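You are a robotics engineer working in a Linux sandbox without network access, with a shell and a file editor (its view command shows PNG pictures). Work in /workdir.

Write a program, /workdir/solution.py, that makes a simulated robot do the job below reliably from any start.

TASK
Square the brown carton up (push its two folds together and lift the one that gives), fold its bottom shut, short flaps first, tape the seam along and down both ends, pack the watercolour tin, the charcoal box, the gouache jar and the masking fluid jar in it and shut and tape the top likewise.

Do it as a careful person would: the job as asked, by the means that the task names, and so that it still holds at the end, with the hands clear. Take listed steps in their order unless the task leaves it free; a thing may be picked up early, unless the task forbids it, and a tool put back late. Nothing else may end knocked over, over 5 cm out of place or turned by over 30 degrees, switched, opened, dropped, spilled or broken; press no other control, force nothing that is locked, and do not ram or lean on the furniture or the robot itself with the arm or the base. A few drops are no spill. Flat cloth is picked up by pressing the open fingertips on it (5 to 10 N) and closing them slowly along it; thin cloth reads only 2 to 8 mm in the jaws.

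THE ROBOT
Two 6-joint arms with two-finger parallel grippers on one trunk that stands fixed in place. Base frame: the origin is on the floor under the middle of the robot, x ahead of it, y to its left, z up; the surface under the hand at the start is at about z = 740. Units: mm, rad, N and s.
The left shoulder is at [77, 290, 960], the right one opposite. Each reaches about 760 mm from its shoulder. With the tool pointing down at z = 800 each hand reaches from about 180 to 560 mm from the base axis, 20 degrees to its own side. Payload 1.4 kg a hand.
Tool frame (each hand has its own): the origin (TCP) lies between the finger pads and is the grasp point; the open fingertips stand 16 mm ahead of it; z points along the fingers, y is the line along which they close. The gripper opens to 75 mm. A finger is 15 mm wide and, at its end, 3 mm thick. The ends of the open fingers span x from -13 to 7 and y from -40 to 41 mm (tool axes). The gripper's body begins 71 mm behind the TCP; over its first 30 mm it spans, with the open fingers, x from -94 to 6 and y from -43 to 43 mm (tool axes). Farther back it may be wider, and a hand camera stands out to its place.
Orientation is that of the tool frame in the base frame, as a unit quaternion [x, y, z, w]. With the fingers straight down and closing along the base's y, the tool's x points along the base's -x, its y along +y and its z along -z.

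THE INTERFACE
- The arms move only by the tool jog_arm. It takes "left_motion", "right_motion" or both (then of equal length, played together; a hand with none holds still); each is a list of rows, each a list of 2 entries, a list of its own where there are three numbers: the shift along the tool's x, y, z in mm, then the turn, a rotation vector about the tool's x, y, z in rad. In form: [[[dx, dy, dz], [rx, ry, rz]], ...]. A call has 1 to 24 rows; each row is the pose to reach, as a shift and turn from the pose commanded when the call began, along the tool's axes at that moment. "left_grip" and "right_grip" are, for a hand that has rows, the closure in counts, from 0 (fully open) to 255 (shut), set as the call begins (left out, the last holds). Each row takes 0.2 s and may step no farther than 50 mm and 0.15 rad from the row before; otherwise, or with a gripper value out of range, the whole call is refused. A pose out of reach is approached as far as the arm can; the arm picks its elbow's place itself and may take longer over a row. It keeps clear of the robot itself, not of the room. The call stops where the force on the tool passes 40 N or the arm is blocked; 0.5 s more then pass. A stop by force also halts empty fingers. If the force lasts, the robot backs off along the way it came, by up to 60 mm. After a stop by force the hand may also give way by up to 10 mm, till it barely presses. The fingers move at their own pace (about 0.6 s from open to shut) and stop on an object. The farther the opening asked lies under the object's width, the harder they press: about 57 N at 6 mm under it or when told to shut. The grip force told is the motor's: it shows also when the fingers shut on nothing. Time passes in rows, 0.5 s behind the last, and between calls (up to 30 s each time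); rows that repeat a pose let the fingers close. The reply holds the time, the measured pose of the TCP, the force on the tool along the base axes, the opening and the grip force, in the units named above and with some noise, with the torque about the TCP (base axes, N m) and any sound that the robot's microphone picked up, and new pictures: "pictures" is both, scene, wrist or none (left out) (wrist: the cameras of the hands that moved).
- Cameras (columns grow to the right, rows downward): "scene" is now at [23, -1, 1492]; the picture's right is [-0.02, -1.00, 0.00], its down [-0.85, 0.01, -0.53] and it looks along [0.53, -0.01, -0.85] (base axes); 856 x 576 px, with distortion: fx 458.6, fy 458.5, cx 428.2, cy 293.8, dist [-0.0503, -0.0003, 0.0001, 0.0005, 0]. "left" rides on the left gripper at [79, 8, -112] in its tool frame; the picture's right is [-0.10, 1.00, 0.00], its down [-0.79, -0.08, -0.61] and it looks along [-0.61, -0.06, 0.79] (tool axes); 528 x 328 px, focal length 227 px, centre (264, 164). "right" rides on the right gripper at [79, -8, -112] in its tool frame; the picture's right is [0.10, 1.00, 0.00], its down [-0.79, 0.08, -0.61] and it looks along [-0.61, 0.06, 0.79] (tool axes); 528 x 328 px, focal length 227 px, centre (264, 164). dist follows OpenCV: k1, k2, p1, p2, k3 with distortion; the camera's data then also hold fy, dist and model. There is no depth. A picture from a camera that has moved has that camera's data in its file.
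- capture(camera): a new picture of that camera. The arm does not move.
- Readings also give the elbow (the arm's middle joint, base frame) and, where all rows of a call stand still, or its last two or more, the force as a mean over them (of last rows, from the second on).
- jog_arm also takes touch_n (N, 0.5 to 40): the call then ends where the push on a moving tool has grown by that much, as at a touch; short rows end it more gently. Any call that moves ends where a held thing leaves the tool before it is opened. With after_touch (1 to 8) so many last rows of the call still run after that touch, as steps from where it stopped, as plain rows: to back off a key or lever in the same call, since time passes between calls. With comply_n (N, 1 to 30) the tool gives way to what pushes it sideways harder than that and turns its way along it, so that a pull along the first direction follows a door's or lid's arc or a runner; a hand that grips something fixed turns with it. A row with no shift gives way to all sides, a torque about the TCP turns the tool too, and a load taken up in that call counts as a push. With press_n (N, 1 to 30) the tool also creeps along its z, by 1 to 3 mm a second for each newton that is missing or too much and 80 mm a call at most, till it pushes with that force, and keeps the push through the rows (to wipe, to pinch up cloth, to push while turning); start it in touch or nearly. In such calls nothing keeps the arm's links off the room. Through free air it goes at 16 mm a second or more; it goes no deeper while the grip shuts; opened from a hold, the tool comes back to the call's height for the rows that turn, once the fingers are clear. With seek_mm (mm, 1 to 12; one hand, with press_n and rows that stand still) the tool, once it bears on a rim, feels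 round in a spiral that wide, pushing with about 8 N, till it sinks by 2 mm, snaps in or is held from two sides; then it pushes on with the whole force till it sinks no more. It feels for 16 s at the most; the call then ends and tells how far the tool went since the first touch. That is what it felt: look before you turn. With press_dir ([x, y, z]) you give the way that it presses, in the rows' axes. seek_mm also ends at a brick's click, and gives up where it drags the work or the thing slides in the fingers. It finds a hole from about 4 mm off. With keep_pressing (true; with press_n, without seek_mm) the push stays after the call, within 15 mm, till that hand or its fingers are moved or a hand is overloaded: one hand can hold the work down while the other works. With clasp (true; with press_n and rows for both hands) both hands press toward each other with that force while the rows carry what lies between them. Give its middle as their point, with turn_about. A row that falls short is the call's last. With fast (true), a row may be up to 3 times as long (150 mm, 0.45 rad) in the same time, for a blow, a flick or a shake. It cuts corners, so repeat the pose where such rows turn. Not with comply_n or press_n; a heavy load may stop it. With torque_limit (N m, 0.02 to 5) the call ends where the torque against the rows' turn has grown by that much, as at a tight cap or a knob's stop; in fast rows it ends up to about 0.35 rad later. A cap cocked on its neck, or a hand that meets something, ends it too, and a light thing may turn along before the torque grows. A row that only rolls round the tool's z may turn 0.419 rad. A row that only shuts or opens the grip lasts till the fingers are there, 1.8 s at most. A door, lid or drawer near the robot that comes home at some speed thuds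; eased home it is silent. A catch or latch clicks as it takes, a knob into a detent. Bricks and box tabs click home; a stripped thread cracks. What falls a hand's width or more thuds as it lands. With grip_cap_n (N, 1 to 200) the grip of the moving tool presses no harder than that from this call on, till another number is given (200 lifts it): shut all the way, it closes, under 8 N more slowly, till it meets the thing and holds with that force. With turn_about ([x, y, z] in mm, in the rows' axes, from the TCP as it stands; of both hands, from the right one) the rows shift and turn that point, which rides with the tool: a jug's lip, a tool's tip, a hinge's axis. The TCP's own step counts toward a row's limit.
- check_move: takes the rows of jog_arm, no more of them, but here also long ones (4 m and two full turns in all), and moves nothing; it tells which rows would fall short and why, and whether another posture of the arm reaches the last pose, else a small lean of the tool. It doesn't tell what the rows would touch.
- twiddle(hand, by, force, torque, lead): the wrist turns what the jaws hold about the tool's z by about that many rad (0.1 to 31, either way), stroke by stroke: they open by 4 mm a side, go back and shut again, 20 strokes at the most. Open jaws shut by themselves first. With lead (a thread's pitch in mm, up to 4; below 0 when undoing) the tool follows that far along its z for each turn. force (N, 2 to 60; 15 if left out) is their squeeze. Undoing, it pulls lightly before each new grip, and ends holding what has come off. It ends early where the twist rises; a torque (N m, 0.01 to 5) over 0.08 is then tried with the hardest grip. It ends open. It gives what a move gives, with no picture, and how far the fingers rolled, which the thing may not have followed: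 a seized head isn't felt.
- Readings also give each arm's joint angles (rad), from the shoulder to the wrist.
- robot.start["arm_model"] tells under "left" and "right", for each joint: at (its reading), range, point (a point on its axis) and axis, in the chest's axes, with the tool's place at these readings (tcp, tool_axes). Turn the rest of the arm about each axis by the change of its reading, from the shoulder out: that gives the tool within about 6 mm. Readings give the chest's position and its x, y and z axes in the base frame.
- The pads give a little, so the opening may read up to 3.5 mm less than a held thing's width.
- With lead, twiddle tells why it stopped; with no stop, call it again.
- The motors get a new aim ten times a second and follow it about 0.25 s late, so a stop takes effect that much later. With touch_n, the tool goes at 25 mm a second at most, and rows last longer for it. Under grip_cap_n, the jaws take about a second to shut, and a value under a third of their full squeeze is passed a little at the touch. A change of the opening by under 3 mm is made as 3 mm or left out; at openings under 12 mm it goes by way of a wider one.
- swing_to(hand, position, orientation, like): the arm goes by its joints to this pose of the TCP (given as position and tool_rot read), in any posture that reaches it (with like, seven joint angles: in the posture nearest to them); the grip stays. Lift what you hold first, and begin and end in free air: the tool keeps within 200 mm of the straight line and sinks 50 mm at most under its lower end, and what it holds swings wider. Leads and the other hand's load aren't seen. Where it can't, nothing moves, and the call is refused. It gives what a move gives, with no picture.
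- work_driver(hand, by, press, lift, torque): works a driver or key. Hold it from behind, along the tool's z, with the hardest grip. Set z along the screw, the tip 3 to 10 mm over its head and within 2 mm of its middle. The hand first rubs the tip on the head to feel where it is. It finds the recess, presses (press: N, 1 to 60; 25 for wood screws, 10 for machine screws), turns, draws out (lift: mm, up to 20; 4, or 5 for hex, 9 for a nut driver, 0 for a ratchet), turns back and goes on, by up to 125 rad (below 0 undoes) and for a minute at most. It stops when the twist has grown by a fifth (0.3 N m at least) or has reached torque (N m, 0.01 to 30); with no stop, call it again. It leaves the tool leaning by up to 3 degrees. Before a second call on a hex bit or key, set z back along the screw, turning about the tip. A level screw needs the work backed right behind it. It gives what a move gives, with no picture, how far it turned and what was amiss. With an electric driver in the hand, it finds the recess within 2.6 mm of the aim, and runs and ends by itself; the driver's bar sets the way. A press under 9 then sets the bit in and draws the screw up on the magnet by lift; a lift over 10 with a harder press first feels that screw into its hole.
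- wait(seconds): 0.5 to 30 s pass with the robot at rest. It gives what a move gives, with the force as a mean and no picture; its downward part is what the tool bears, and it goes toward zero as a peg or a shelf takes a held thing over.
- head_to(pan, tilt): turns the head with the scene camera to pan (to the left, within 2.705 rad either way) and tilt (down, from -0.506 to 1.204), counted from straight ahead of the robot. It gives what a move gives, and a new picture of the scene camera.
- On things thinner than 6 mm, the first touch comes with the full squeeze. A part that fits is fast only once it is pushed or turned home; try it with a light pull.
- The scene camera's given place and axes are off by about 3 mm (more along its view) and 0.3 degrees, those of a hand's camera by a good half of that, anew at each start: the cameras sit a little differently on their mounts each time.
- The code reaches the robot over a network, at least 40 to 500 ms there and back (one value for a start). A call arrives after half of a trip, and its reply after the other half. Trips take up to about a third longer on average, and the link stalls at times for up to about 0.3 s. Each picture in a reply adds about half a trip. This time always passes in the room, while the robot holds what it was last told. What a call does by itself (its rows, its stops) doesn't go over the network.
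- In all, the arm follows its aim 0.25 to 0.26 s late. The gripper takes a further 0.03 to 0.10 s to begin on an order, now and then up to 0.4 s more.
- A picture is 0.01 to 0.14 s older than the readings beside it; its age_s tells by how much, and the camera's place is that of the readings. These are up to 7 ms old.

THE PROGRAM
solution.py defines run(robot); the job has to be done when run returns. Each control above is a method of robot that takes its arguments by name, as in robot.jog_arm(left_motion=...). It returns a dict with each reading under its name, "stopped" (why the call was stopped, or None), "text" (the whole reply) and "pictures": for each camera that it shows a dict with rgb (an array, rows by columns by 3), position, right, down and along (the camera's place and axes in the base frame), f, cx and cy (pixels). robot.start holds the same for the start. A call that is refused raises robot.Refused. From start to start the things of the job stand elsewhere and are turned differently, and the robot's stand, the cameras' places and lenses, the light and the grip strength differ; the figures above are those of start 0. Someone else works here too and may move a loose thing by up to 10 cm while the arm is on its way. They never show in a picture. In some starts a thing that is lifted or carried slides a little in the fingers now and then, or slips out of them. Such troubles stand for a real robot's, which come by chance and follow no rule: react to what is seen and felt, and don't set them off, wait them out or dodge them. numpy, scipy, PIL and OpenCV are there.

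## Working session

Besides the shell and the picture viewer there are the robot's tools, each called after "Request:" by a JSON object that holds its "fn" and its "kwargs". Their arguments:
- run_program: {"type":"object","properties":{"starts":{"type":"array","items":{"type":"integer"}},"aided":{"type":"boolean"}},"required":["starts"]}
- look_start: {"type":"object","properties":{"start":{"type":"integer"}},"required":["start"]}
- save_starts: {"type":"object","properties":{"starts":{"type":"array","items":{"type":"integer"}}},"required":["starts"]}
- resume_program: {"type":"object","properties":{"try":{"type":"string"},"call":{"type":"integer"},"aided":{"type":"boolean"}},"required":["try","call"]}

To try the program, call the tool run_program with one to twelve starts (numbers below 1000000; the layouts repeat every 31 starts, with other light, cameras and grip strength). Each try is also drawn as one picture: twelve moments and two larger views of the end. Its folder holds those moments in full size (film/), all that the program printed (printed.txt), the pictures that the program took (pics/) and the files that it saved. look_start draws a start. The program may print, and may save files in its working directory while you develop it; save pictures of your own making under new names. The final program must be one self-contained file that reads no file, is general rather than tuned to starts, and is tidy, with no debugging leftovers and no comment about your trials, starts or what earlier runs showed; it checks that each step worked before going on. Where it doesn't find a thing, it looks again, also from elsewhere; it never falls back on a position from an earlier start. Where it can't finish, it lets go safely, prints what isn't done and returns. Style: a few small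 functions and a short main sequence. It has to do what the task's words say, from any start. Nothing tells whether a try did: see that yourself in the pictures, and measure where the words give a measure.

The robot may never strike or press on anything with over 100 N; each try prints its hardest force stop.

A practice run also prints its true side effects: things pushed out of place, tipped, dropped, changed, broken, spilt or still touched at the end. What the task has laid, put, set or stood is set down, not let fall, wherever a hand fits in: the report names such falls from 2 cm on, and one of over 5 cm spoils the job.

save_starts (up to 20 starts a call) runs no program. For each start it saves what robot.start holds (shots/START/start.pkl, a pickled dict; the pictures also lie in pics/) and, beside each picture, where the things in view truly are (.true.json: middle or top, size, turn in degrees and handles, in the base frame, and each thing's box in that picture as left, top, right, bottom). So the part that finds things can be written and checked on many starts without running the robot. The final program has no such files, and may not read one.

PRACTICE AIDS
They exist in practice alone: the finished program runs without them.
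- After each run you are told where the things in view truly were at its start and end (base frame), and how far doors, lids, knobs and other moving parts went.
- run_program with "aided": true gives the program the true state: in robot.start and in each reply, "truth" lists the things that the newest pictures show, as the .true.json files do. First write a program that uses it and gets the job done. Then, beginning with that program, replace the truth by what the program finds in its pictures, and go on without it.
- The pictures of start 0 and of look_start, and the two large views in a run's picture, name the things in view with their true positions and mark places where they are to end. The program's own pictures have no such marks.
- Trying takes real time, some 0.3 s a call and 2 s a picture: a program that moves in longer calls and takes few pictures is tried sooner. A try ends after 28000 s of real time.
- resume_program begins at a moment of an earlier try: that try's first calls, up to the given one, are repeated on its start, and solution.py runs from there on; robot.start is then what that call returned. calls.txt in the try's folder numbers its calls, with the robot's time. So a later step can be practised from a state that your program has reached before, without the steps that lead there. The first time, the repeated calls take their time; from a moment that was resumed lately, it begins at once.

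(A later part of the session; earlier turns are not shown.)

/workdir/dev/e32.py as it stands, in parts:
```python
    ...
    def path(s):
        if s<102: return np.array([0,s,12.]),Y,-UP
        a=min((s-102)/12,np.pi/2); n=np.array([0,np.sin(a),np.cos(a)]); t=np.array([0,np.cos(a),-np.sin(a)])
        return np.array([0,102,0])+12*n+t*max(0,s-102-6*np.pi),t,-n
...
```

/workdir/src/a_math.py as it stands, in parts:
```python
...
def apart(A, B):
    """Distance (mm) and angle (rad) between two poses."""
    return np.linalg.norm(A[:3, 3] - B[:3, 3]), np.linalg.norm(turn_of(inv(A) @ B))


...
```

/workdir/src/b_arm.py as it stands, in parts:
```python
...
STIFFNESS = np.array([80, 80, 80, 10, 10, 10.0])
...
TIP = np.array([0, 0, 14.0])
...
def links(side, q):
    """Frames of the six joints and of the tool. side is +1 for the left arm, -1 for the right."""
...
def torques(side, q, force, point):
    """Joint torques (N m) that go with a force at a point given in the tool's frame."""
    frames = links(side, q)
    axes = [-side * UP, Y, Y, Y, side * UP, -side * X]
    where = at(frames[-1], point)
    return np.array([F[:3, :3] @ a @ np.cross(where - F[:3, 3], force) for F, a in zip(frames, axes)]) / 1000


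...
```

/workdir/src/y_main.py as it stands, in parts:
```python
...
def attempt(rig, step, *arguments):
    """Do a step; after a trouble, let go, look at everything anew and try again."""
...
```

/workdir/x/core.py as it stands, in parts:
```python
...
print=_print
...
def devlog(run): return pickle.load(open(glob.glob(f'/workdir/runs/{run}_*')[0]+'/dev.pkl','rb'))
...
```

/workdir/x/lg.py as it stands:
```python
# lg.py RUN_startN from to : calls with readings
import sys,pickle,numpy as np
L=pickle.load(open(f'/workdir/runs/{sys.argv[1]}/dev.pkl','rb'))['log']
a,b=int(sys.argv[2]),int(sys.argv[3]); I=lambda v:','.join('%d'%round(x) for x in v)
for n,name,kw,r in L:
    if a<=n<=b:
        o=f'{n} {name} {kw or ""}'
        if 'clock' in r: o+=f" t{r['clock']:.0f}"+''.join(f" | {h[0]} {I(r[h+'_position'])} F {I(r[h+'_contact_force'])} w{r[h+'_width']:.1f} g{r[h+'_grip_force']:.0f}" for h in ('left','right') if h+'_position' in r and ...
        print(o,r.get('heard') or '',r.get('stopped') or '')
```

Request:
{"fn": "run_program", "kwargs": {"starts": [1,0,5,8,12,19], "aided": true}}

```text
start 1: the program ran to its end; ended at 55 s after 24 calls; force stops 0; side effects: none; picture: runs/067_start1/film.png
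truly, at the start (base frame, mm): brown carton middle [402.0, -53.0, 742.0], turned -97.0 degrees; watercolour tin middle [436.0, 133.0, 751.0], turned 90.0 degrees; brown carton inside top [358.0, -48.0, 813.0], turned -97.0 degrees; charcoal box middle [624.0, 222.0, 753.0], turned 26.0 degrees; gouache jar middle [421.0, 218.0, 761.0], turned 131.0 degrees; masking fluid jar middle [577.0, 105.0, 761.0], turned -72.0 degrees; brown carton back bottom flap middle [300.0, -182.0, 751.0], turned to 0.0 degrees (shut 90.0, open 0.0); brown carton front bottom flap middle [317.0, -43.0, 742.0], turned to 0.0 degrees (shut 90.0, open 0.0); brown carton left bottom flap middle [324.0, -14.0, 748.0], turned to 0.0 degrees (shut 90.0, open 0.0); brown carton back wall middle [386.0, -192.0, 751.0], turned to 178.0 degrees (shut 90.0, open 0.0); brown carton left wall middle [406.0, -23.0, 748.0], turned to 2.0 degrees (shut 90.0, open 0.0); brown carton left top flap middle [488.0, -33.0, 748.0], turned to 0.0 degrees (shut 90.0, open 0.0); brown carton back top flap middle [472.0, -202.0, 751.0], turned to 0.0 degrees (shut 90.0, open 0.0); brown carton front top flap middle [488.0, -63.0, 742.0], turned to 0.0 degrees (shut 90.0, open 0.0)
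truly, at the end (base frame, mm): watercolour tin middle [436.0, 133.0, 751.0], turned 90.0 degrees; brown carton inside top [358.0, -48.0, 813.0], turned -97.0 degrees; gouache jar middle [421.0, 218.0, 761.0], turned 131.0 degrees; masking fluid jar middle [577.0, 105.0, 761.0], turned -72.0 degrees; brown carton left bottom flap middle [324.0, -14.0, 748.0], turned to 0.0 degrees (shut 90.0, open 0.0); brown carton front bottom flap middle [317.0, -43.0, 742.0], turned to 0.0 degrees (shut 90.0, open 0.0); brown carton left wall middle [406.0, -23.0, 748.0], turned to 2.0 degrees (shut 90.0, open 0.0); brown carton right bottom flap middle [301.0, -213.0, 744.0], turned to -0.0 degrees (shut 90.0, open 0.0); brown carton back bottom flap middle [300.0, -182.0, 751.0], turned to 0.0 degrees (shut 90.0, open 0.0); brown carton left top flap middle [488.0, -33.0, 748.0], turned to 0.0 degrees (shut 90.0, open 0.0); brown carton right wall middle [383.0, -222.0, 744.0], turned to 2.0 degrees (shut 90.0, open 0.0); brown carton back wall middle [386.0, -192.0, 751.0], turned to 178.0 degrees (shut 90.0, open 0.0); brown carton front top flap middle [488.0, -63.0, 742.0], turned to 0.0 degrees (shut 90.0, open 0.0); brown carton back top flap middle [472.0, -202.0, 751.0], turned to 0.0 degrees (shut 90.0, open 0.0); red tape gun middle [504.0, -489.0, 769.0], turned 9.0 degrees; carton leaflet middle [750.0, -93.0, 873.0], turned -99.0 degrees
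truly, parts that move: brown carton back bottom flap turns from 90 (shut) to 0 (open) degrees: 0 at the start, 0 to 0 on the way, 0 at the end; brown carton front bottom flap turns from 90 (shut) to 0 (open) degrees: 0 at the start, 0 to 0 on the way, 0 at the end; brown carton left bottom flap turns from 90 (shut) to 0 (open) degrees: 0 at the start, 0 to 0 on the way, 0 at the end; brown carton back wall turns from 90 (shut) to 0 (open) degrees: 178 at the start, 178 to 178 on the way, 178 at the end; brown carton left wall turns from 90 (shut) to 0 (open) degrees: 2 at the start, 2 to 2 on the way, 2 at the end; brown carton left top flap turns from 90 (shut) to 0 (open) degrees: 0 at the start, 0 to 0 on the way, 0 at the end; brown carton back top flap turns from 90 (shut) to 0 (open) degrees: 0 at the start, 0 to 0 on the way, 0 at the end; brown carton front top flap turns from 90 (shut) to 0 (open) degrees: 0 at the start, 0 to 0 on the way, 0 at the end
ERR Trouble('a move ended early: right hand out of reach, approached as far as the arm can') ['experiment:1717', 'job:1712', 'get_ready:1557', 'calibrate:873', 'travel:427', 'follow:438', 'move:400',  cpu 3

start 0: the program ran to its end; ended at 158 s after 96 calls; force stops 1, the hardest at 40 N; side effects: kit carton right is still touched; kit carton left is still touched; picture: runs/067_start0/film.png
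truly, at the start (base frame, mm): watercolour tin middle [321.0, 81.0, 751.0], turned -179.0 degrees; brown carton inside top [519.0, -84.0, 813.0], turned -174.0 degrees; charcoal box middle [435.0, 134.0, 753.0], turned 112.0 degrees; gouache jar middle [561.0, 47.0, 761.0], turned -111.0 degrees; masking fluid jar middle [572.0, 207.0, 761.0], turned 158.0 degrees; brown carton right wall middle [354.0, -147.0, 744.0], turned to 2.0 degrees (shut 90.0, open 0.0); brown carton right bottom flap middle [346.0, -65.0, 744.0], turned to -0.0 degrees (shut 90.0, open 0.0); brown carton back wall middle [384.0, -144.0, 751.0], turned to 178.0 degrees (shut 90.0, open 0.0); brown carton back bottom flap middle [375.0, -58.0, 751.0], turned to 0.0 degrees (shut 90.0, open 0.0); brown carton right top flap middle [363.0, -229.0, 744.0], turned to -0.0 degrees (shut 90.0, open 0.0); brown carton back top flap middle [394.0, -229.0, 751.0], turned to 0.0 degrees (shut 90.0, open 0.0); brown carton front bottom flap middle [514.0, -43.0, 742.0], turned to 0.0 degrees (shut 90.0, open 0.0); brown carton left wall middle [553.0, -125.0, 748.0], turned to 2.0 degrees (shut 90.0, open 0.0); brown carton left bottom flap middle [544.0, -43.0, 748.0], turned to 0.0 degrees (shut 90.0, open 0.0); brown carton front top flap middle [533.0, -214.0, 742.0], turned to 0.0 degrees (shut 90.0, open 0.0); brown carton left top flap middle [562.0, -207.0, 748.0], turned to 0.0 degrees (shut 90.0, open 0.0)
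truly, at the end (base frame, mm): brown carton middle [415.0, -66.0, 743.0], turned -87.0 degrees; brown carton inside top [370.0, -69.0, 815.0], turned -87.0 degrees; charcoal box middle [440.0, 181.0, 753.0], turned 111.0 degrees; gouache jar middle [561.0, 47.0, 761.0], turned -111.0 degrees; masking fluid jar middle [572.0, 207.0, 761.0], turned 158.0 degrees; brown carton left wall middle [410.0, 36.0, 816.0], turned to 91.2 degrees (shut 90.0, open 0.0); brown carton right wall middle [420.0, -167.0, 814.0], turned to 91.2 degrees (shut 90.0, open 0.0); brown carton left top flap middle [492.0, 41.0, 816.0], turned to -0.0 degrees (shut 90.0, open 0.0); brown carton left bottom flap middle [327.0, 32.0, 816.0], turned to 0.2 degrees (shut 90.0, open 0.0); brown carton back wall middle [415.0, -65.0, 887.0], turned to 88.8 degrees (shut 90.0, open 0.0); brown carton right bottom flap middle [338.0, -171.0, 813.0], turned to 0.0 degrees (shut 90.0, open 0.0); brown carton right top flap middle [502.0, -163.0, 813.0], turned to -0.0 degrees (shut 90.0, open 0.0); brown carton back bottom flap middle [329.0, -69.0, 887.0], turned to 0.4 degrees (shut 90.0, open 0.0); brown carton front top flap middle [501.0, -61.0, 743.0], turned to 0.1 degrees (shut 90.0, open 0.0); brown carton front bottom flap middle [329.0, -70.0, 744.0], turned to 0.7 degrees (shut 90.0, open 0.0); brown carton back top flap middle [501.0, -60.0, 887.0], turned to 0.4 degrees (shut 90.0, open 0.0)
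truly, parts that move: brown carton right wall turns from 90 (shut) to 0 (open) degrees: 2 at the start, 2 to 91.6 on the way, 91.2 at the end; brown carton right bottom flap turns from 90 (shut) to 0 (open) degrees: -0 at the start, -0.1 to -0 on the way, 0 at the end; brown carton back wall turns from 90 (shut) to 0 (open) degrees: 178 at the start, 88.4 to 178 on the way, 88.8 at the end; brown carton back bottom flap turns from 90 (shut) to 0 (open) degrees: 0 at the start, 0 to 0.5 on the way, 0.4 at the end; brown carton right top flap turns from 90 (shut) to 0 (open) degrees: -0 at the start, -0.2 to -0 on the way, -0 at the end; brown carton back top flap turns from 90 (shut) to 0 (open) degrees: 0 at the start, 0 to 0.7 on the way, 0.4 at the end; brown carton front bottom flap turns from 90 (shut) to 0 (open) degrees: 0 at the start, 0 to 0.7 on the way, 0.7 at the end; brown carton left wall turns from 90 (shut) to 0 (open) degrees: 2 at the start, 2 to 91.6 on the way, 91.2 at the end
ERR Trouble('a move ended early: stopped in row 5 (left hand): the force on the tool passed its limit at 40 N (the readings are from after the stop); the commanded pose is now the measured one') ['exp cpu 12

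start 5: the program ran to its end; ended at 140 s after 87 calls; force stops 0; side effects: kit carton right is still touched; kit carton left is still touched; picture: runs/067_start5/film.png
truly, at the start (base frame, mm): brown carton middle [383.0, -264.0, 742.0], turned -80.0 degrees; watercolour tin middle [323.0, 24.0, 751.0], turned 91.0 degrees; brown carton inside top [339.0, -271.0, 813.0], turned -80.0 degrees; charcoal box middle [575.0, 43.0, 753.0], turned -178.0 degrees; gouache jar middle [368.0, -81.0, 761.0], turned -96.0 degrees; masking fluid jar middle [270.0, -90.0, 761.0], turned 74.0 degrees; brown carton front bottom flap middle [298.0, -278.0, 742.0], turned to 0.0 degrees (shut 90.0, open 0.0); brown carton left bottom flap middle [297.0, -248.0, 748.0], turned to 0.0 degrees (shut 90.0, open 0.0); brown carton back bottom flap middle [322.0, -416.0, 751.0], turned to 0.0 degrees (shut 90.0, open 0.0); brown carton left wall middle [378.0, -234.0, 748.0], turned to 2.0 degrees (shut 90.0, open 0.0); brown carton back wall middle [407.0, -402.0, 751.0], turned to 178.0 degrees (shut 90.0, open 0.0); brown carton left top flap middle [459.0, -220.0, 748.0], turned to 0.0 degrees (shut 90.0, open 0.0); brown carton front top flap middle [468.0, -249.0, 742.0], turned to 0.0 degrees (shut 90.0, open 0.0); brown carton back top flap middle [492.0, -387.0, 751.0], turned to 0.0 degrees (shut 90.0, open 0.0); red tape gun middle [445.0, -637.0, 769.0], turned 3.0 degrees; carton leaflet middle [712.0, -334.0, 873.0], turned -95.0 degrees
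truly, at the end (base frame, mm): brown carton middle [413.0, -162.0, 743.0], turned -89.0 degrees; watercolour tin middle [295.0, 57.0, 751.0], turned 91.0 degrees; brown carton inside top [368.0, -162.0, 815.0], turned -89.0 degrees; charcoal box middle [575.0, 43.0, 753.0], turned -178.0 degrees; gouache jar middle [408.0, 106.0, 761.0], turned -97.0 degrees; brown carton left wall middle [412.0, -131.0, 749.0], turned to 2.0 degrees (shut 90.0, open 0.0); brown carton right wall middle [417.0, -332.0, 749.0], turned to 2.0 degrees (shut 90.0, open 0.0); brown carton left top flap middle [495.0, -129.0, 749.0], turned to 0.0 degrees (shut 90.0, open 0.0); brown carton right bottom flap middle [335.0, -333.0, 749.0], turned to 0.0 degrees (shut 90.0, open 0.0); brown carton back wall middle [416.0, -301.0, 754.0], turned to 178.0 degrees (shut 90.0, open 0.0); brown carton left bottom flap middle [330.0, -133.0, 749.0], turned to 0.0 degrees (shut 90.0, open 0.0); brown carton front top flap middle [499.0, -159.0, 743.0], turned to 0.0 degrees (shut 90.0, open 0.0); brown carton back bottom flap middle [330.0, -303.0, 754.0], turned to 0.0 degrees (shut 90.0, open 0.0); brown carton front bottom flap middle [327.0, -164.0, 743.0], turned to 0.1 degrees (shut 90.0, open 0.0); brown carton back top flap middle [503.0, -299.0, 754.0], turned to 0.0 degrees (shut 90.0, open 0.0); carton leaflet middle [712.0, -334.0, 873.0], turned -95.0 degrees
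truly, parts that move: brown carton front bottom flap turns from 90 (shut) to 0 (open) degrees: 0 at the start, 0 to 0.1 on the way, 0.1 at the end; brown carton left bottom flap turns from 90 (shut) to 0 (open) degrees: 0 at the start, 0 to 0 on the way, 0 at the end; brown carton back bottom flap turns from 90 (shut) to 0 (open) degrees: 0 at the start, 0 to 0 on the way, 0 at the end; brown carton left wall turns from 90 (shut) to 0 (open) degrees: 2 at the start, 2 to 2 on the way, 2 at the end; brown carton back wall turns from 90 (shut) to 0 (open) degrees: 178 at the start, 178 to 178 on the way, 178 at the end; brown carton left top flap turns from 90 (shut) to 0 (open) degrees: 0 at the start, 0 to 0 on the way, 0 at the end; brown carton front top flap turns from 90 (shut) to 0 (open) degrees: 0 at the start, 0 to 0 on the way, 0 at the end; brown carton back top flap turns from 90 (shut) to 0 (open) degrees: 0 at the start, 0 to 0 on the way, 0 at the end
ERR Trouble('a move ended early: stopped in row 7 (left hand): the arm was blocked (hand on something outside); the commanded pose is now the measured one') ['experiment:1717', 'job:1712', 'square_up: cpu 12

start 8: the program ran to its end; ended at 202 s after 102 calls; force stops 0; side effects: kit carton right is still touched; kit carton left is still touched; picture: runs/067_start8/film.png
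truly, at the start (base frame, mm): watercolour tin middle [426.0, -52.0, 751.0], turned -84.0 degrees; brown carton inside top [552.0, -171.0, 813.0], turned -152.0 degrees; charcoal box middle [491.0, 69.0, 753.0], turned -146.0 degrees; gouache jar middle [673.0, -51.0, 761.0], turned -110.0 degrees; masking fluid jar middle [639.0, 26.0, 761.0], turned 14.0 degrees; brown carton back bottom flap middle [409.0, -200.0, 751.0], turned to 0.0 degrees (shut 90.0, open 0.0); brown carton back wall middle [450.0, -276.0, 751.0], turned to 178.0 degrees (shut 90.0, open 0.0); brown carton back top flap middle [490.0, -352.0, 751.0], turned to 0.0 degrees (shut 90.0, open 0.0); brown carton front bottom flap middle [533.0, -134.0, 742.0], turned to 0.0 degrees (shut 90.0, open 0.0); brown carton left bottom flap middle [561.0, -123.0, 748.0], turned to 0.0 degrees (shut 90.0, open 0.0); brown carton left wall middle [600.0, -196.0, 748.0], turned to 2.0 degrees (shut 90.0, open 0.0); brown carton left top flap middle [639.0, -269.0, 748.0], turned to 0.0 degrees (shut 90.0, open 0.0)
truly, at the end (base frame, mm): brown carton middle [411.0, -159.0, 742.0], turned -89.0 degrees; watercolour tin middle [641.0, 99.0, 751.0], turned -85.0 degrees; brown carton inside top [366.0, -160.0, 813.0], turned -89.0 degrees; charcoal box middle [493.0, 107.0, 753.0], turned -101.0 degrees; gouache jar middle [560.0, -4.0, 761.0], turned -111.0 degrees; masking fluid jar middle [639.0, 26.0, 761.0], turned 14.0 degrees; brown carton left wall middle [411.0, -129.0, 748.0], turned to 2.0 degrees (shut 90.0, open 0.0); brown carton right wall middle [413.0, -329.0, 744.0], turned to 2.0 degrees (shut 90.0, open 0.0); brown carton left top flap middle [493.0, -128.0, 748.0], turned to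 0.0 degrees (shut 90.0, open 0.0); brown carton back wall middle [413.0, -299.0, 751.0], turned to 178.0 degrees (shut 90.0, open 0.0); brown carton right bottom flap middle [331.0, -330.0, 744.0], turned to 0.0 degrees (shut 90.0, open 0.0); brown carton left bottom flap middle [328.0, -130.0, 748.0], turned to 0.3 degrees (shut 90.0, open 0.0); brown carton front top flap middle [497.0, -158.0, 742.0], turned to 0.1 degrees (shut 90.0, open 0.0); brown carton back bottom flap middle [326.0, -300.0, 750.0], turned to 0.4 degrees (shut 90.0, open 0.0); brown carton front bottom flap middle [325.0, -160.0, 742.0], turned to 0.0 degrees (shut 90.0, open 0.0); brown carton back top flap middle [499.0, -298.0, 750.0], turned to 0.4 degrees (shut 90.0, open 0.0)
truly, parts that move: brown carton back bottom flap turns from 90 (shut) to 0 (open) degrees: 0 at the start, 0 to 0.4 on the way, 0.4 at the end; brown carton back wall turns from 90 (shut) to 0 (open) degrees: 178 at the start, 178 to 178 on the way, 178 at the end; brown carton back top flap turns from 90 (shut) to 0 (open) degrees: 0 at the start, 0 to 0.6 on the way, 0.4 at the end; brown carton front bottom flap turns from 90 (shut) to 0 (open) degrees: 0 at the start, -0.7 to 0 on the way, 0 at the end; brown carton left bottom flap turns from 90 (shut) to 0 (open) degrees: 0 at the start, 0 to 1.1 on the way, 0.3 at the end; brown carton left wall turns from 90 (shut) to 0 (open) degrees: 2 at the start, 2 to 2 on the way, 2 at the end; brown carton left top flap turns from 90 (shut) to 0 (open) degrees: 0 at the start, 0 to 0 on the way, 0 at the end; brown carton right bottom flap turns from 90 (shut) to 0 (open) degrees: -0 at the start, -0 to -0 on the way, 0 at the end
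ERR Trouble('a move ended early: stopped in row 7 (left hand): the arm was blocked (hand on something outside); the commanded pose is now the measured one') ['experiment:1717', 'job:1712', 'square_up: cpu 12

start 12: the program ran to its end; ended at 129 s after 76 calls; force stops 0; side effects: kit carton right is still touched; kit carton left is still touched; picture: runs/067_start12/film.png
truly, at the start (base frame, mm): brown carton middle [411.0, -171.0, 742.0], turned -92.0 degrees; watercolour tin middle [381.0, 26.0, 751.0], turned -131.0 degrees; brown carton inside top [367.0, -170.0, 813.0], turned -92.0 degrees; charcoal box middle [267.0, 147.0, 753.0], turned 56.0 degrees; gouache jar middle [531.0, 53.0, 761.0], turned -160.0 degrees; masking fluid jar middle [541.0, 134.0, 761.0], turned -109.0 degrees; brown carton left bottom flap middle [330.0, -138.0, 748.0], turned to 0.0 degrees (shut 90.0, open 0.0); brown carton front bottom flap middle [325.0, -168.0, 742.0], turned to 0.0 degrees (shut 90.0, open 0.0); brown carton left wall middle [412.0, -141.0, 748.0], turned to 2.0 degrees (shut 90.0, open 0.0); brown carton back bottom flap middle [321.0, -308.0, 751.0], turned to 0.0 degrees (shut 90.0, open 0.0); brown carton back wall middle [407.0, -311.0, 751.0], turned to 178.0 degrees (shut 90.0, open 0.0); brown carton left top flap middle [494.0, -143.0, 748.0], turned to 0.0 degrees (shut 90.0, open 0.0); brown carton front top flap middle [498.0, -173.0, 742.0], turned to 0.0 degrees (shut 90.0, open 0.0); brown carton back top flap middle [493.0, -313.0, 751.0], turned to 0.0 degrees (shut 90.0, open 0.0)
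truly, at the end (base frame, mm): brown carton middle [409.0, -136.0, 743.0], turned -89.0 degrees; watercolour tin middle [280.0, 49.0, 751.0], turned -131.0 degrees; brown carton inside top [364.0, -136.0, 814.0], turned -89.0 degrees; charcoal box middle [267.0, 147.0, 753.0], turned 56.0 degrees; gouache jar middle [440.0, 143.0, 761.0], turned -137.0 degrees; masking fluid jar middle [541.0, 134.0, 761.0], turned -109.0 degrees; brown carton left wall middle [408.0, -106.0, 749.0], turned to 2.0 degrees (shut 90.0, open 0.0); brown carton right wall middle [411.0, -306.0, 747.0], turned to 2.0 degrees (shut 90.0, open 0.0); brown carton back wall middle [411.0, -276.0, 753.0], turned to 178.0 degrees (shut 90.0, open 0.0); brown carton right bottom flap middle [329.0, -307.0, 747.0], turned to 0.0 degrees (shut 90.0, open 0.0); brown carton left top flap middle [491.0, -105.0, 749.0], turned to 0.0 degrees (shut 90.0, open 0.0); brown carton left bottom flap middle [326.0, -107.0, 749.0], turned to 0.0 degrees (shut 90.0, open 0.0); brown carton back bottom flap middle [324.0, -277.0, 753.0], turned to 0.0 degrees (shut 90.0, open 0.0); brown carton front top flap middle [495.0, -135.0, 743.0], turned to 0.1 degrees (shut 90.0, open 0.0); brown carton front bottom flap middle [322.0, -137.0, 743.0], turned to 0.1 degrees (shut 90.0, open 0.0); brown carton back top flap middle [497.0, -275.0, 753.0], turned to 0.0 degrees (shut 90.0, open 0.0)
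truly, parts that move: brown carton left bottom flap turns from 90 (shut) to 0 (open) degrees: 0 at the start, 0 to 0 on the way, 0 at the end; brown carton front bottom flap turns from 90 (shut) to 0 (open) degrees: 0 at the start, 0 to 0.1 on the way, 0.1 at the end; brown carton left wall turns from 90 (shut) to 0 (open) degrees: 2 at the start, 2 to 2 on the way, 2 at the end; brown carton back bottom flap turns from 90 (shut) to 0 (open) degrees: 0 at the start, 0 to 0 on the way, 0 at the end; brown carton back wall turns from 90 (shut) to 0 (open) degrees: 178 at the start, 178 to 178 on the way, 178 at the end; brown carton left top flap turns from 90 (shut) to 0 (open) degrees: 0 at the start, 0 to 0 on the way, 0 at the end; brown carton front top flap turns from 90 (shut) to 0 (open) degrees: 0 at the start, 0 to 0.1 on the way, 0.1 at the end; brown carton back top flap turns from 90 (shut) to 0 (open) degrees: 0 at the start, 0 to 0 on the way, 0 at the end
ERR Trouble('a move ended early: stopped in row 7 (left hand): the arm was blocked (hand on something outside); the commanded pose is now the measured one') ['experiment:1717', 'job:1712', 'square_up: cpu 10

start 19: the program ran to its end; ended at 211 s after 109 calls; force stops 0; side effects: none; picture: runs/067_start19/film.png
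truly, at the start (base frame, mm): watercolour tin middle [357.0, 89.0, 751.0], turned 148.0 degrees; brown carton inside top [434.0, -102.0, 813.0], turned -86.0 degrees; charcoal box middle [297.0, 224.0, 753.0], turned -111.0 degrees; gouache jar middle [463.0, 161.0, 761.0], turned -18.0 degrees; masking fluid jar middle [540.0, 230.0, 761.0], turned 96.0 degrees; brown carton front bottom flap middle [392.0, -105.0, 742.0], turned to 0.0 degrees (shut 90.0, open 0.0); brown carton left bottom flap middle [394.0, -75.0, 748.0], turned to 0.0 degrees (shut 90.0, open 0.0); brown carton back bottom flap middle [403.0, -244.0, 751.0], turned to 0.0 degrees (shut 90.0, open 0.0); brown carton left wall middle [476.0, -68.0, 748.0], turned to 2.0 degrees (shut 90.0, open 0.0); brown carton back wall middle [489.0, -238.0, 751.0], turned to 178.0 degrees (shut 90.0, open 0.0); brown carton left top flap middle [558.0, -62.0, 748.0], turned to 0.0 degrees (shut 90.0, open 0.0); brown carton front top flap middle [564.0, -92.0, 742.0], turned to 0.0 degrees (shut 90.0, open 0.0); brown carton back top flap middle [575.0, -231.0, 751.0], turned to 0.0 degrees (shut 90.0, open 0.0); red tape gun middle [408.0, -454.0, 769.0], turned 0.0 degrees; carton leaflet middle [738.0, -195.0, 873.0], turned -80.0 degrees
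truly, at the end (base frame, mm): brown carton middle [386.0, 144.0, 742.0], turned -82.0 degrees; watercolour tin middle [290.0, 258.0, 751.0], turned 99.0 degrees; brown carton inside top [342.0, 138.0, 814.0], turned -82.0 degrees; frame side middle [322.0, -704.0, 827.0], turned -90.0 degrees; frame side middle [322.0, -771.0, 827.0], turned 90.0 degrees; wooden holder middle [322.0, -737.0, 753.0], turned -90.0 degrees; red tape gun middle [408.0, -454.0, 769.0], turned 0.0 degrees; glazing sheet middle [475.0, -730.0, 808.0], turned -90.0 degrees; small picture middle [535.0, -730.0, 808.0], turned -90.0 degrees; slotted stand middle [507.0, -730.0, 754.0], turned -90.0 degrees
truly, parts that move: brown carton front bottom flap turns from 90 (shut) to 0 (open) degrees: 0 at the start, -0.2 to 0.1 on the way, -0.2 at the end; brown carton left bottom flap turns from 90 (shut) to 0 (open) degrees: 0 at the start, 0 to 0.6 on the way, 0.6 at the end; brown carton back bottom flap turns from 90 (shut) to 0 (open) degrees: 0 at the start, 0 to 0.3 on the way, 0.3 at the end; brown carton left wall turns from 90 (shut) to 0 (open) degrees: 2 at the start, 2 to 2.1 on the way, 2 at the end; brown carton back wall turns from 90 (shut) to 0 (open) degrees: 178 at the start, 178 to 178 on the way, 178 at the end; brown carton left top flap turns from 90 (shut) to 0 (open) degrees: 0 at the start, 0 to 0.1 on the way, 0.1 at the end; brown carton front top flap turns from 90 (shut) to 0 (open) degrees: 0 at the start, 0 to 0 on the way, -0 at the end; brown carton back top flap turns from 90 (shut) to 0 (open) degrees: 0 at the start, 0 to 0.3 on the way, 0.3 at the end
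ERR Trouble("the carton can't be found") ['experiment:1717', 'job:1712', 'square_up:1175', 'find:797'] cpu 15
```

```bash
cd /workdir; for d in runs/067*; do echo $d; tail -n 25 $d/log.txt | cut -c1-200; done
```

```text
runs/067_start0
SNAP 0 0 t=0
STEP 0 get_ready
  carton [ 453.5 -139.   -84.     2.     0.     0.     0.     0. ]  
  true #25  [519.0, -84.0, 813.0] -174.0 tilt 0
SNAP 1 25 t=49
STEP 1 square_up
  square 7 #87 | l p 402,-8,763 off -3,-12,5 deg -2,0,0 F -2,29,1 w 0 | r p 402,-344,770 off -1,9,-2 deg 2,0,0 F 1,-28,0 w 0
  square 14 #88 | l p 403,-7,763 off -2,-11,5 deg -2,0,0 F -2,25,0 w 0 | r p 405,-344,787 off 2,6,-2 deg 2,0,0 F 0,-25,0 w 0
  square 25 #89 | l p 403,-5,761 off -2,-9,3 deg -1,0,0 F 0,18,0 w 0 | r p 409,-344,811 off 6,-3,-4 deg 0,-2,0 F 2,-19,1 w 0
  square 40 #90 | l p 402,1,761 off -3,-2,2 deg 0,1,0 F -2,13,3 w 0 | r p 412,-333,840 off 9,-12,-5 deg -1,-3,0 F 1,-15,2 w 0
  square 60 #91 | l p 404,20,759 off -1,16,1 deg 3,1,1 F 3,8,4 w 0 | r p 413,-307,872 off 10,-23,-5 deg -4,-4,0 F 2,-13,4 w 0
  square 80 #92 | l p 404,38,757 off -1,31,0 deg 6,2,2 F 1,10,7 w 0 | r p 420,-284,885 off 16,-44,-6 deg -8,-5,-1 F 2,-15,5 w 0
  square 95 #93 | l p 404,41,755 off -2,32,-1 deg 6,2,2 F 0,13,8 w 0 | r p 447,-278,886 off 43,-73,-4 deg -14,-12,-3 F 4,-21,8 w 0
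ERR Trouble('a move ended early: stopped in row 5 (left hand): the force on the tool passed its limit at 40 N (the readings are from after the stop); the commanded pose is now the measured one') ['exp
runs/067_start1
SNAP 0 0 t=0
STEP 0 get_ready
ERR Trouble('a move ended early: right hand out of reach, approached as far as the arm can') ['experiment:1717', 'job:1712', 'get_ready:1557', 'calibrate:873', 'travel:427', 'follow:438', 'move:400', 
runs/067_start12
SNAP 0 0 t=0
STEP 0 get_ready
  carton [ 405.3 -241.2   -1.9    2.     0.     0.     0.     0. ]  
  true #24  [367.0, -170.0, 813.0] -92.0 tilt 0
SNAP 1 24 t=45
STEP 1 square_up
ERR Trouble('a move ended early: stopped in row 7 (left hand): the arm was blocked (hand on something outside); the commanded pose is now the measured one') ['experiment:1717', 'job:1712', 'square_up:
runs/067_start19
SNAP 0 0 t=0
STEP 0 get_ready
  carton [ 482.7 -171.5    3.9    2.     0.     0.     0.     0. ]  
  true #24  [434.0, -102.0, 813.0] -86.0 tilt 0
SNAP 1 24 t=46
STEP 1 square_up
  square 7 #78 | l p 402,57,763 off 1,-9,5 deg -1,-1,0 F -2,29,1 w 0 | r p 417,-282,770 off -4,8,-2 deg 1,1,0 F 2,-30,-1 w 0
  square 14 #79 | l p 402,57,763 off 1,-9,5 deg -1,-1,0 F -2,26,0 w 0 | r p 417,-282,787 off -4,6,-3 deg 1,1,0 F 2,-26,1 w 0
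  square 25 #80 | l p 401,60,762 off 0,-6,3 deg -1,0,0 F -2,19,1 w 0 | r p 419,-280,812 off -2,-2,-3 deg 0,0,0 F 1,-20,2 w 0
  square 40 #81 | l p 401,63,761 off 1,-3,3 deg 0,0,0 F -2,14,3 w 0 | r p 425,-272,843 off 5,-14,-3 deg -1,-2,0 F 1,-16,3 w 0
  square 60 #82 | l p 402,73,760 off 1,6,2 deg 1,-1,0 F 2,4,-1 w 0 | r p 419,-224,878 off 2,-2,2 deg -1,-1,1 F 1,-1,0 w 0
  square 80 #83 | l p 403,64,766 off 3,-5,9 deg -2,0,0 F 2,3,2 w 0 | r p 415,-179,897 off 1,-1,7 deg 2,0,0 F 2,-6,4 w 0
  square 95 #84 | l p 402,78,763 off 2,6,8 deg 0,0,1 F -1,6,6 w 0 | r p 417,-153,910 off 4,-11,20 deg 2,-1,-2 F 2,-11,9 w 0
  square 110 #85 | l p 403,89,761 off 3,15,8 deg 0,2,2 F -1,11,9 w 0 | r p 419,-134,914 off 8,-24,35 deg 4,0,-4 F 0,-21,19 w 0
  square 124 #86 | l p 404,95,761 off 4,22,8 deg 0,2,3 F -3,15,10 w 0 | r p 432,-120,918 off 22,-34,59 deg 6,-1,-6 F 0,-28,27 w 0
  square 150 #88 | l p 393,183,929 off -1,1,-1 deg 0,0,0 F 0,0,-2 w 0 | r p 406,-51,815 off -2,0,-2 deg 0,0,0 F 1,-1,1 w 0
ERR Trouble("the carton can't be found") ['experiment:1717', 'job:1712', 'square_up:1175', 'find:797']
runs/067_start5
SNAP 0 0 t=0
STEP 0 get_ready
  carton [ 389.4 -336.5    9.4    2.     0.     0.     0.     0. ]  
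  true #22  [339.0, -271.0, 813.0] -80.0 tilt 0
SNAP 1 22 t=40
STEP 1 square_up
ERR Trouble('a move ended early: stopped in row 7 (left hand): the arm was blocked (hand on something outside); the commanded pose is now the measured one') ['experiment:1717', 'job:1712', 'square_up:
runs/067_start8
SNAP 0 0 t=0
STEP 0 get_ready
  carton [ 514.6 -243.4  -61.5    2.     0.     0.     0.     0. ]  
  true #23  [552.0, -171.0, 813.0] -152.0 tilt None
SNAP 1 23 t=47
STEP 1 square_up
ERR Trouble('a move ended early: stopped in row 7 (left hand): the arm was blocked (hand on something outside); the commanded pose is now the measured one') ['experiment:1717', 'job:1712', 'square_up:
```

```bash
cd /workdir
python3 x/lg.py 067_start5 82 88; python3 x/lg.py 067_start1 18 24 r; python3 - <<'E'
import sys; sys.path.insert(0,'/workdir/x')
from core import *
np.set_printoptions(precision=2)
for run,n in (('067_start5',85),('067_start12',74),('067_start8',100),('067_start0',86),('067_start19',77)):
    D=devlog(run); A=dict(D['arms']); L={l[0]:l for l in D['log']}
    for name,want,sense,bias,push,held,goal,off,base in A[n]:
        s=1 if name=='left' else -1
        dq=torques(s,want,push,TIP)/STIFFNESS; q=np.delete(L[n][3][name+'_joint angles'],2)
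        print(run,name,'want',want,'dq',dq,'lag mm %.0f rad %.2f'%apart(links(s,want)[-1],links(s,want+dq)[-1]),'meas',q-want)
E
grep -n "" runs/013_start1/printed.txt | tail -22 | cut -c1-190
```

```text
82 jog_arm  t132 | l 416,-46,760 F -3,3,0 w0.0 g40 | r 408,-431,751 F 0,-1,0 w0.0 g37  
83 jog_arm  t133 | l 414,-44,756 F -1,2,5 w0.0 g39 | r 414,-431,752 F -3,1,1 w0.0 g37  
84 jog_arm  t135 | l 414,-59,760 F -3,4,1 w0.0 g39 | r 408,-415,749 F 2,-4,-2 w0.0 g38  
85 jog_arm  t137 | l 414,-60,760 F 0,0,1 w0.0 g39 | r 407,-415,751 F -1,-2,0 w0.0 g37  stopped in row 7 (left hand): the arm was blocked (hand on something outside); the commanded pose is now the measured one
86 capture {'camera': 'scene'}  
18 jog_arm  t42 | r 317,-273,924 F 1,0,0 w75.1 g0  
19 jog_arm  t46 | r 280,-278,925 F 1,0,0 w75.1 g0  
20 capture {'camera': 'left'}  
21 capture {'camera': 'right'}  
22 jog_arm  t51 | r 243,-244,867 F 0,0,1 w75.1 g0  
23 capture {'camera': 'scene'}  
15:30 #25 | l p 418,46,760 off 1,-11,4 deg -2,-1,-1 F 3,28,2 w 0.0 | r p 375,-285,761 off 2,9,1 deg 2,0,0 F -6,-27,1 w 0.0
16:    b_f:0 btf:0 bw:178 f_f:0 ftf:0 l_f:0 ltf:0 lw:2 [358.0, -47.0, 814.0] -97.0
17:lift #26 | l p 418,46,760 off 1,-11,4 deg -2,-1,-1 F 4,27,1 w 0.0 | r p 377,-284,771 off 4,10,1 deg 2,0,0 F -4,-26,-1 w 0.0
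18:    b_f:0 btf:0 bw:177 f_f:0 ftf:0 l_f:0 ltf:0 lw:2 [359.0, -45.0, 816.0] -97.0
19:V3 #34 | l p 418,63,757 off 1,3,5 deg 0,1,1 F 0,3,7 w 0.0 | r p 368,-305,754 off -4,1,-3 deg 0,1,0 F 2,-2,-2 w 0.0
20:10 #36 | l p 416,57,759 off -1,-4,6 deg -1,1,0 F 0,8,5 w 0.0 | r p 367,-298,757 off -5,9,-1 deg 1,1,0 F -1,-8,-2 w 0.0
21:    b_f:0 btf:0 bw:178 f_f:0 ftf:0 l_f:0 ltf:0 lw:2 [359.0, -45.0, 814.0] -97.0
22:20 #38 | l p 393,16,773 off -25,-45,21 deg -8,1,-6 F -1,0,1 w 0.0 | r p 365,-256,788 off -8,51,31 deg 13,5,-2 F 1,-1,0 w 0.0
23:    b_f:0 btf:0 bw:178 f_f:0 ftf:0 l_f:0 ltf:0 lw:2 [360.0, -34.0, 813.0] -97.0
24:30 #40 | l p 377,-5,788 off -40,-65,35 deg -13,3,-9 F -1,0,0 w 0.0 | r p 363,-235,809 off -10,72,52 deg 19,8,-3 F 0,0,-1 w 0.0
25:    b_f:0 btf:0 bw:178 f_f:0 ftf:0 l_f:0 ltf:0 lw:2 [360.0, -34.0, 813.0] -97.0
26:lift #41 | l p 377,-5,788 off -41,-66,36 deg -13,3,-9 F -1,0,1 w 0.0 | r p 360,-234,816 off -13,73,48 deg 20,10,-4 F 1,-1,-1 w 0.0
27:    b_f:0 btf:0 bw:178 f_f:0 ftf:0 l_f:0 ltf:0 lw:2 [360.0, -34.0, 813.0] -97.0
28:V4 #49 | l p 420,66,759 off 2,-1,1 deg 0,-1,0 F -1,2,1 w 0.0 | r p 375,-290,760 off 2,0,-1 deg 0,0,0 F 1,-1,-1 w 0.0
29:10 #51 | l p 419,60,760 off 2,-6,2 deg -1,-1,0 F -1,10,1 w 0.0 | r p 375,-286,762 off 1,4,0 deg 0,0,0 F 0,-9,-1 w 0.0
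30:    b_f:0 btf:0 bw:178 f_f:0 ftf:0 l_f:0 ltf:0 lw:2 [360.0, -35.0, 813.0] -97.0
31:20 #53 | l p 419,56,762 off 1,-10,3 deg -2,-1,0 F 0,18,2 w 0.0 | r p 374,-284,763 off 0,6,1 deg 1,0,0 F 0,-18,0 w 0.0
32:    b_f:0 btf:0 bw:178 f_f:0 ftf:0 l_f:0 ltf:0 lw:2 [360.0, -35.0, 813.0] -97.0
33:30 #55 | l p 418,53,762 off 0,-13,3 deg -2,-1,0 F 0,28,1 w 0.0 | r p 373,-282,763 off -1,8,2 deg 1,1,0 F -2,-29,0 w 0.0
34:    b_f:0 btf:0 bw:177 f_f:0 ftf:0 l_f:0 ltf:0 lw:2 [360.0, -35.0, 813.0] -97.0
35:lift #56 | l p 418,53,762 off 0,-13,4 deg -2,-1,0 F -1,27,1 w 0.0 | r p 370,-280,776 off -4,10,4 deg 1,2,0 F -2,-28,0 w 0.0
36:    b_f:0 btf:0 bw:172 f_f:0 ftf:0 l_f:0 ltf:0 lw:7 r_f:0 [359.0, -34.0, 813.0] -98.0Traceback (most recent call last):
  File "<stdin>", line 5, in <module>
  File "/workdir/x/core.py", line 9, in devlog
    def devlog(run): return pickle.load(open(glob.glob(f'/workdir/runs/{run}_*')[0]+'/dev.pkl','rb'))
                                             ~~~~~~~~~~~~~~~~~~~~~~~~~~~~~~~~~~~^^^
IndexError: list index out of range
```

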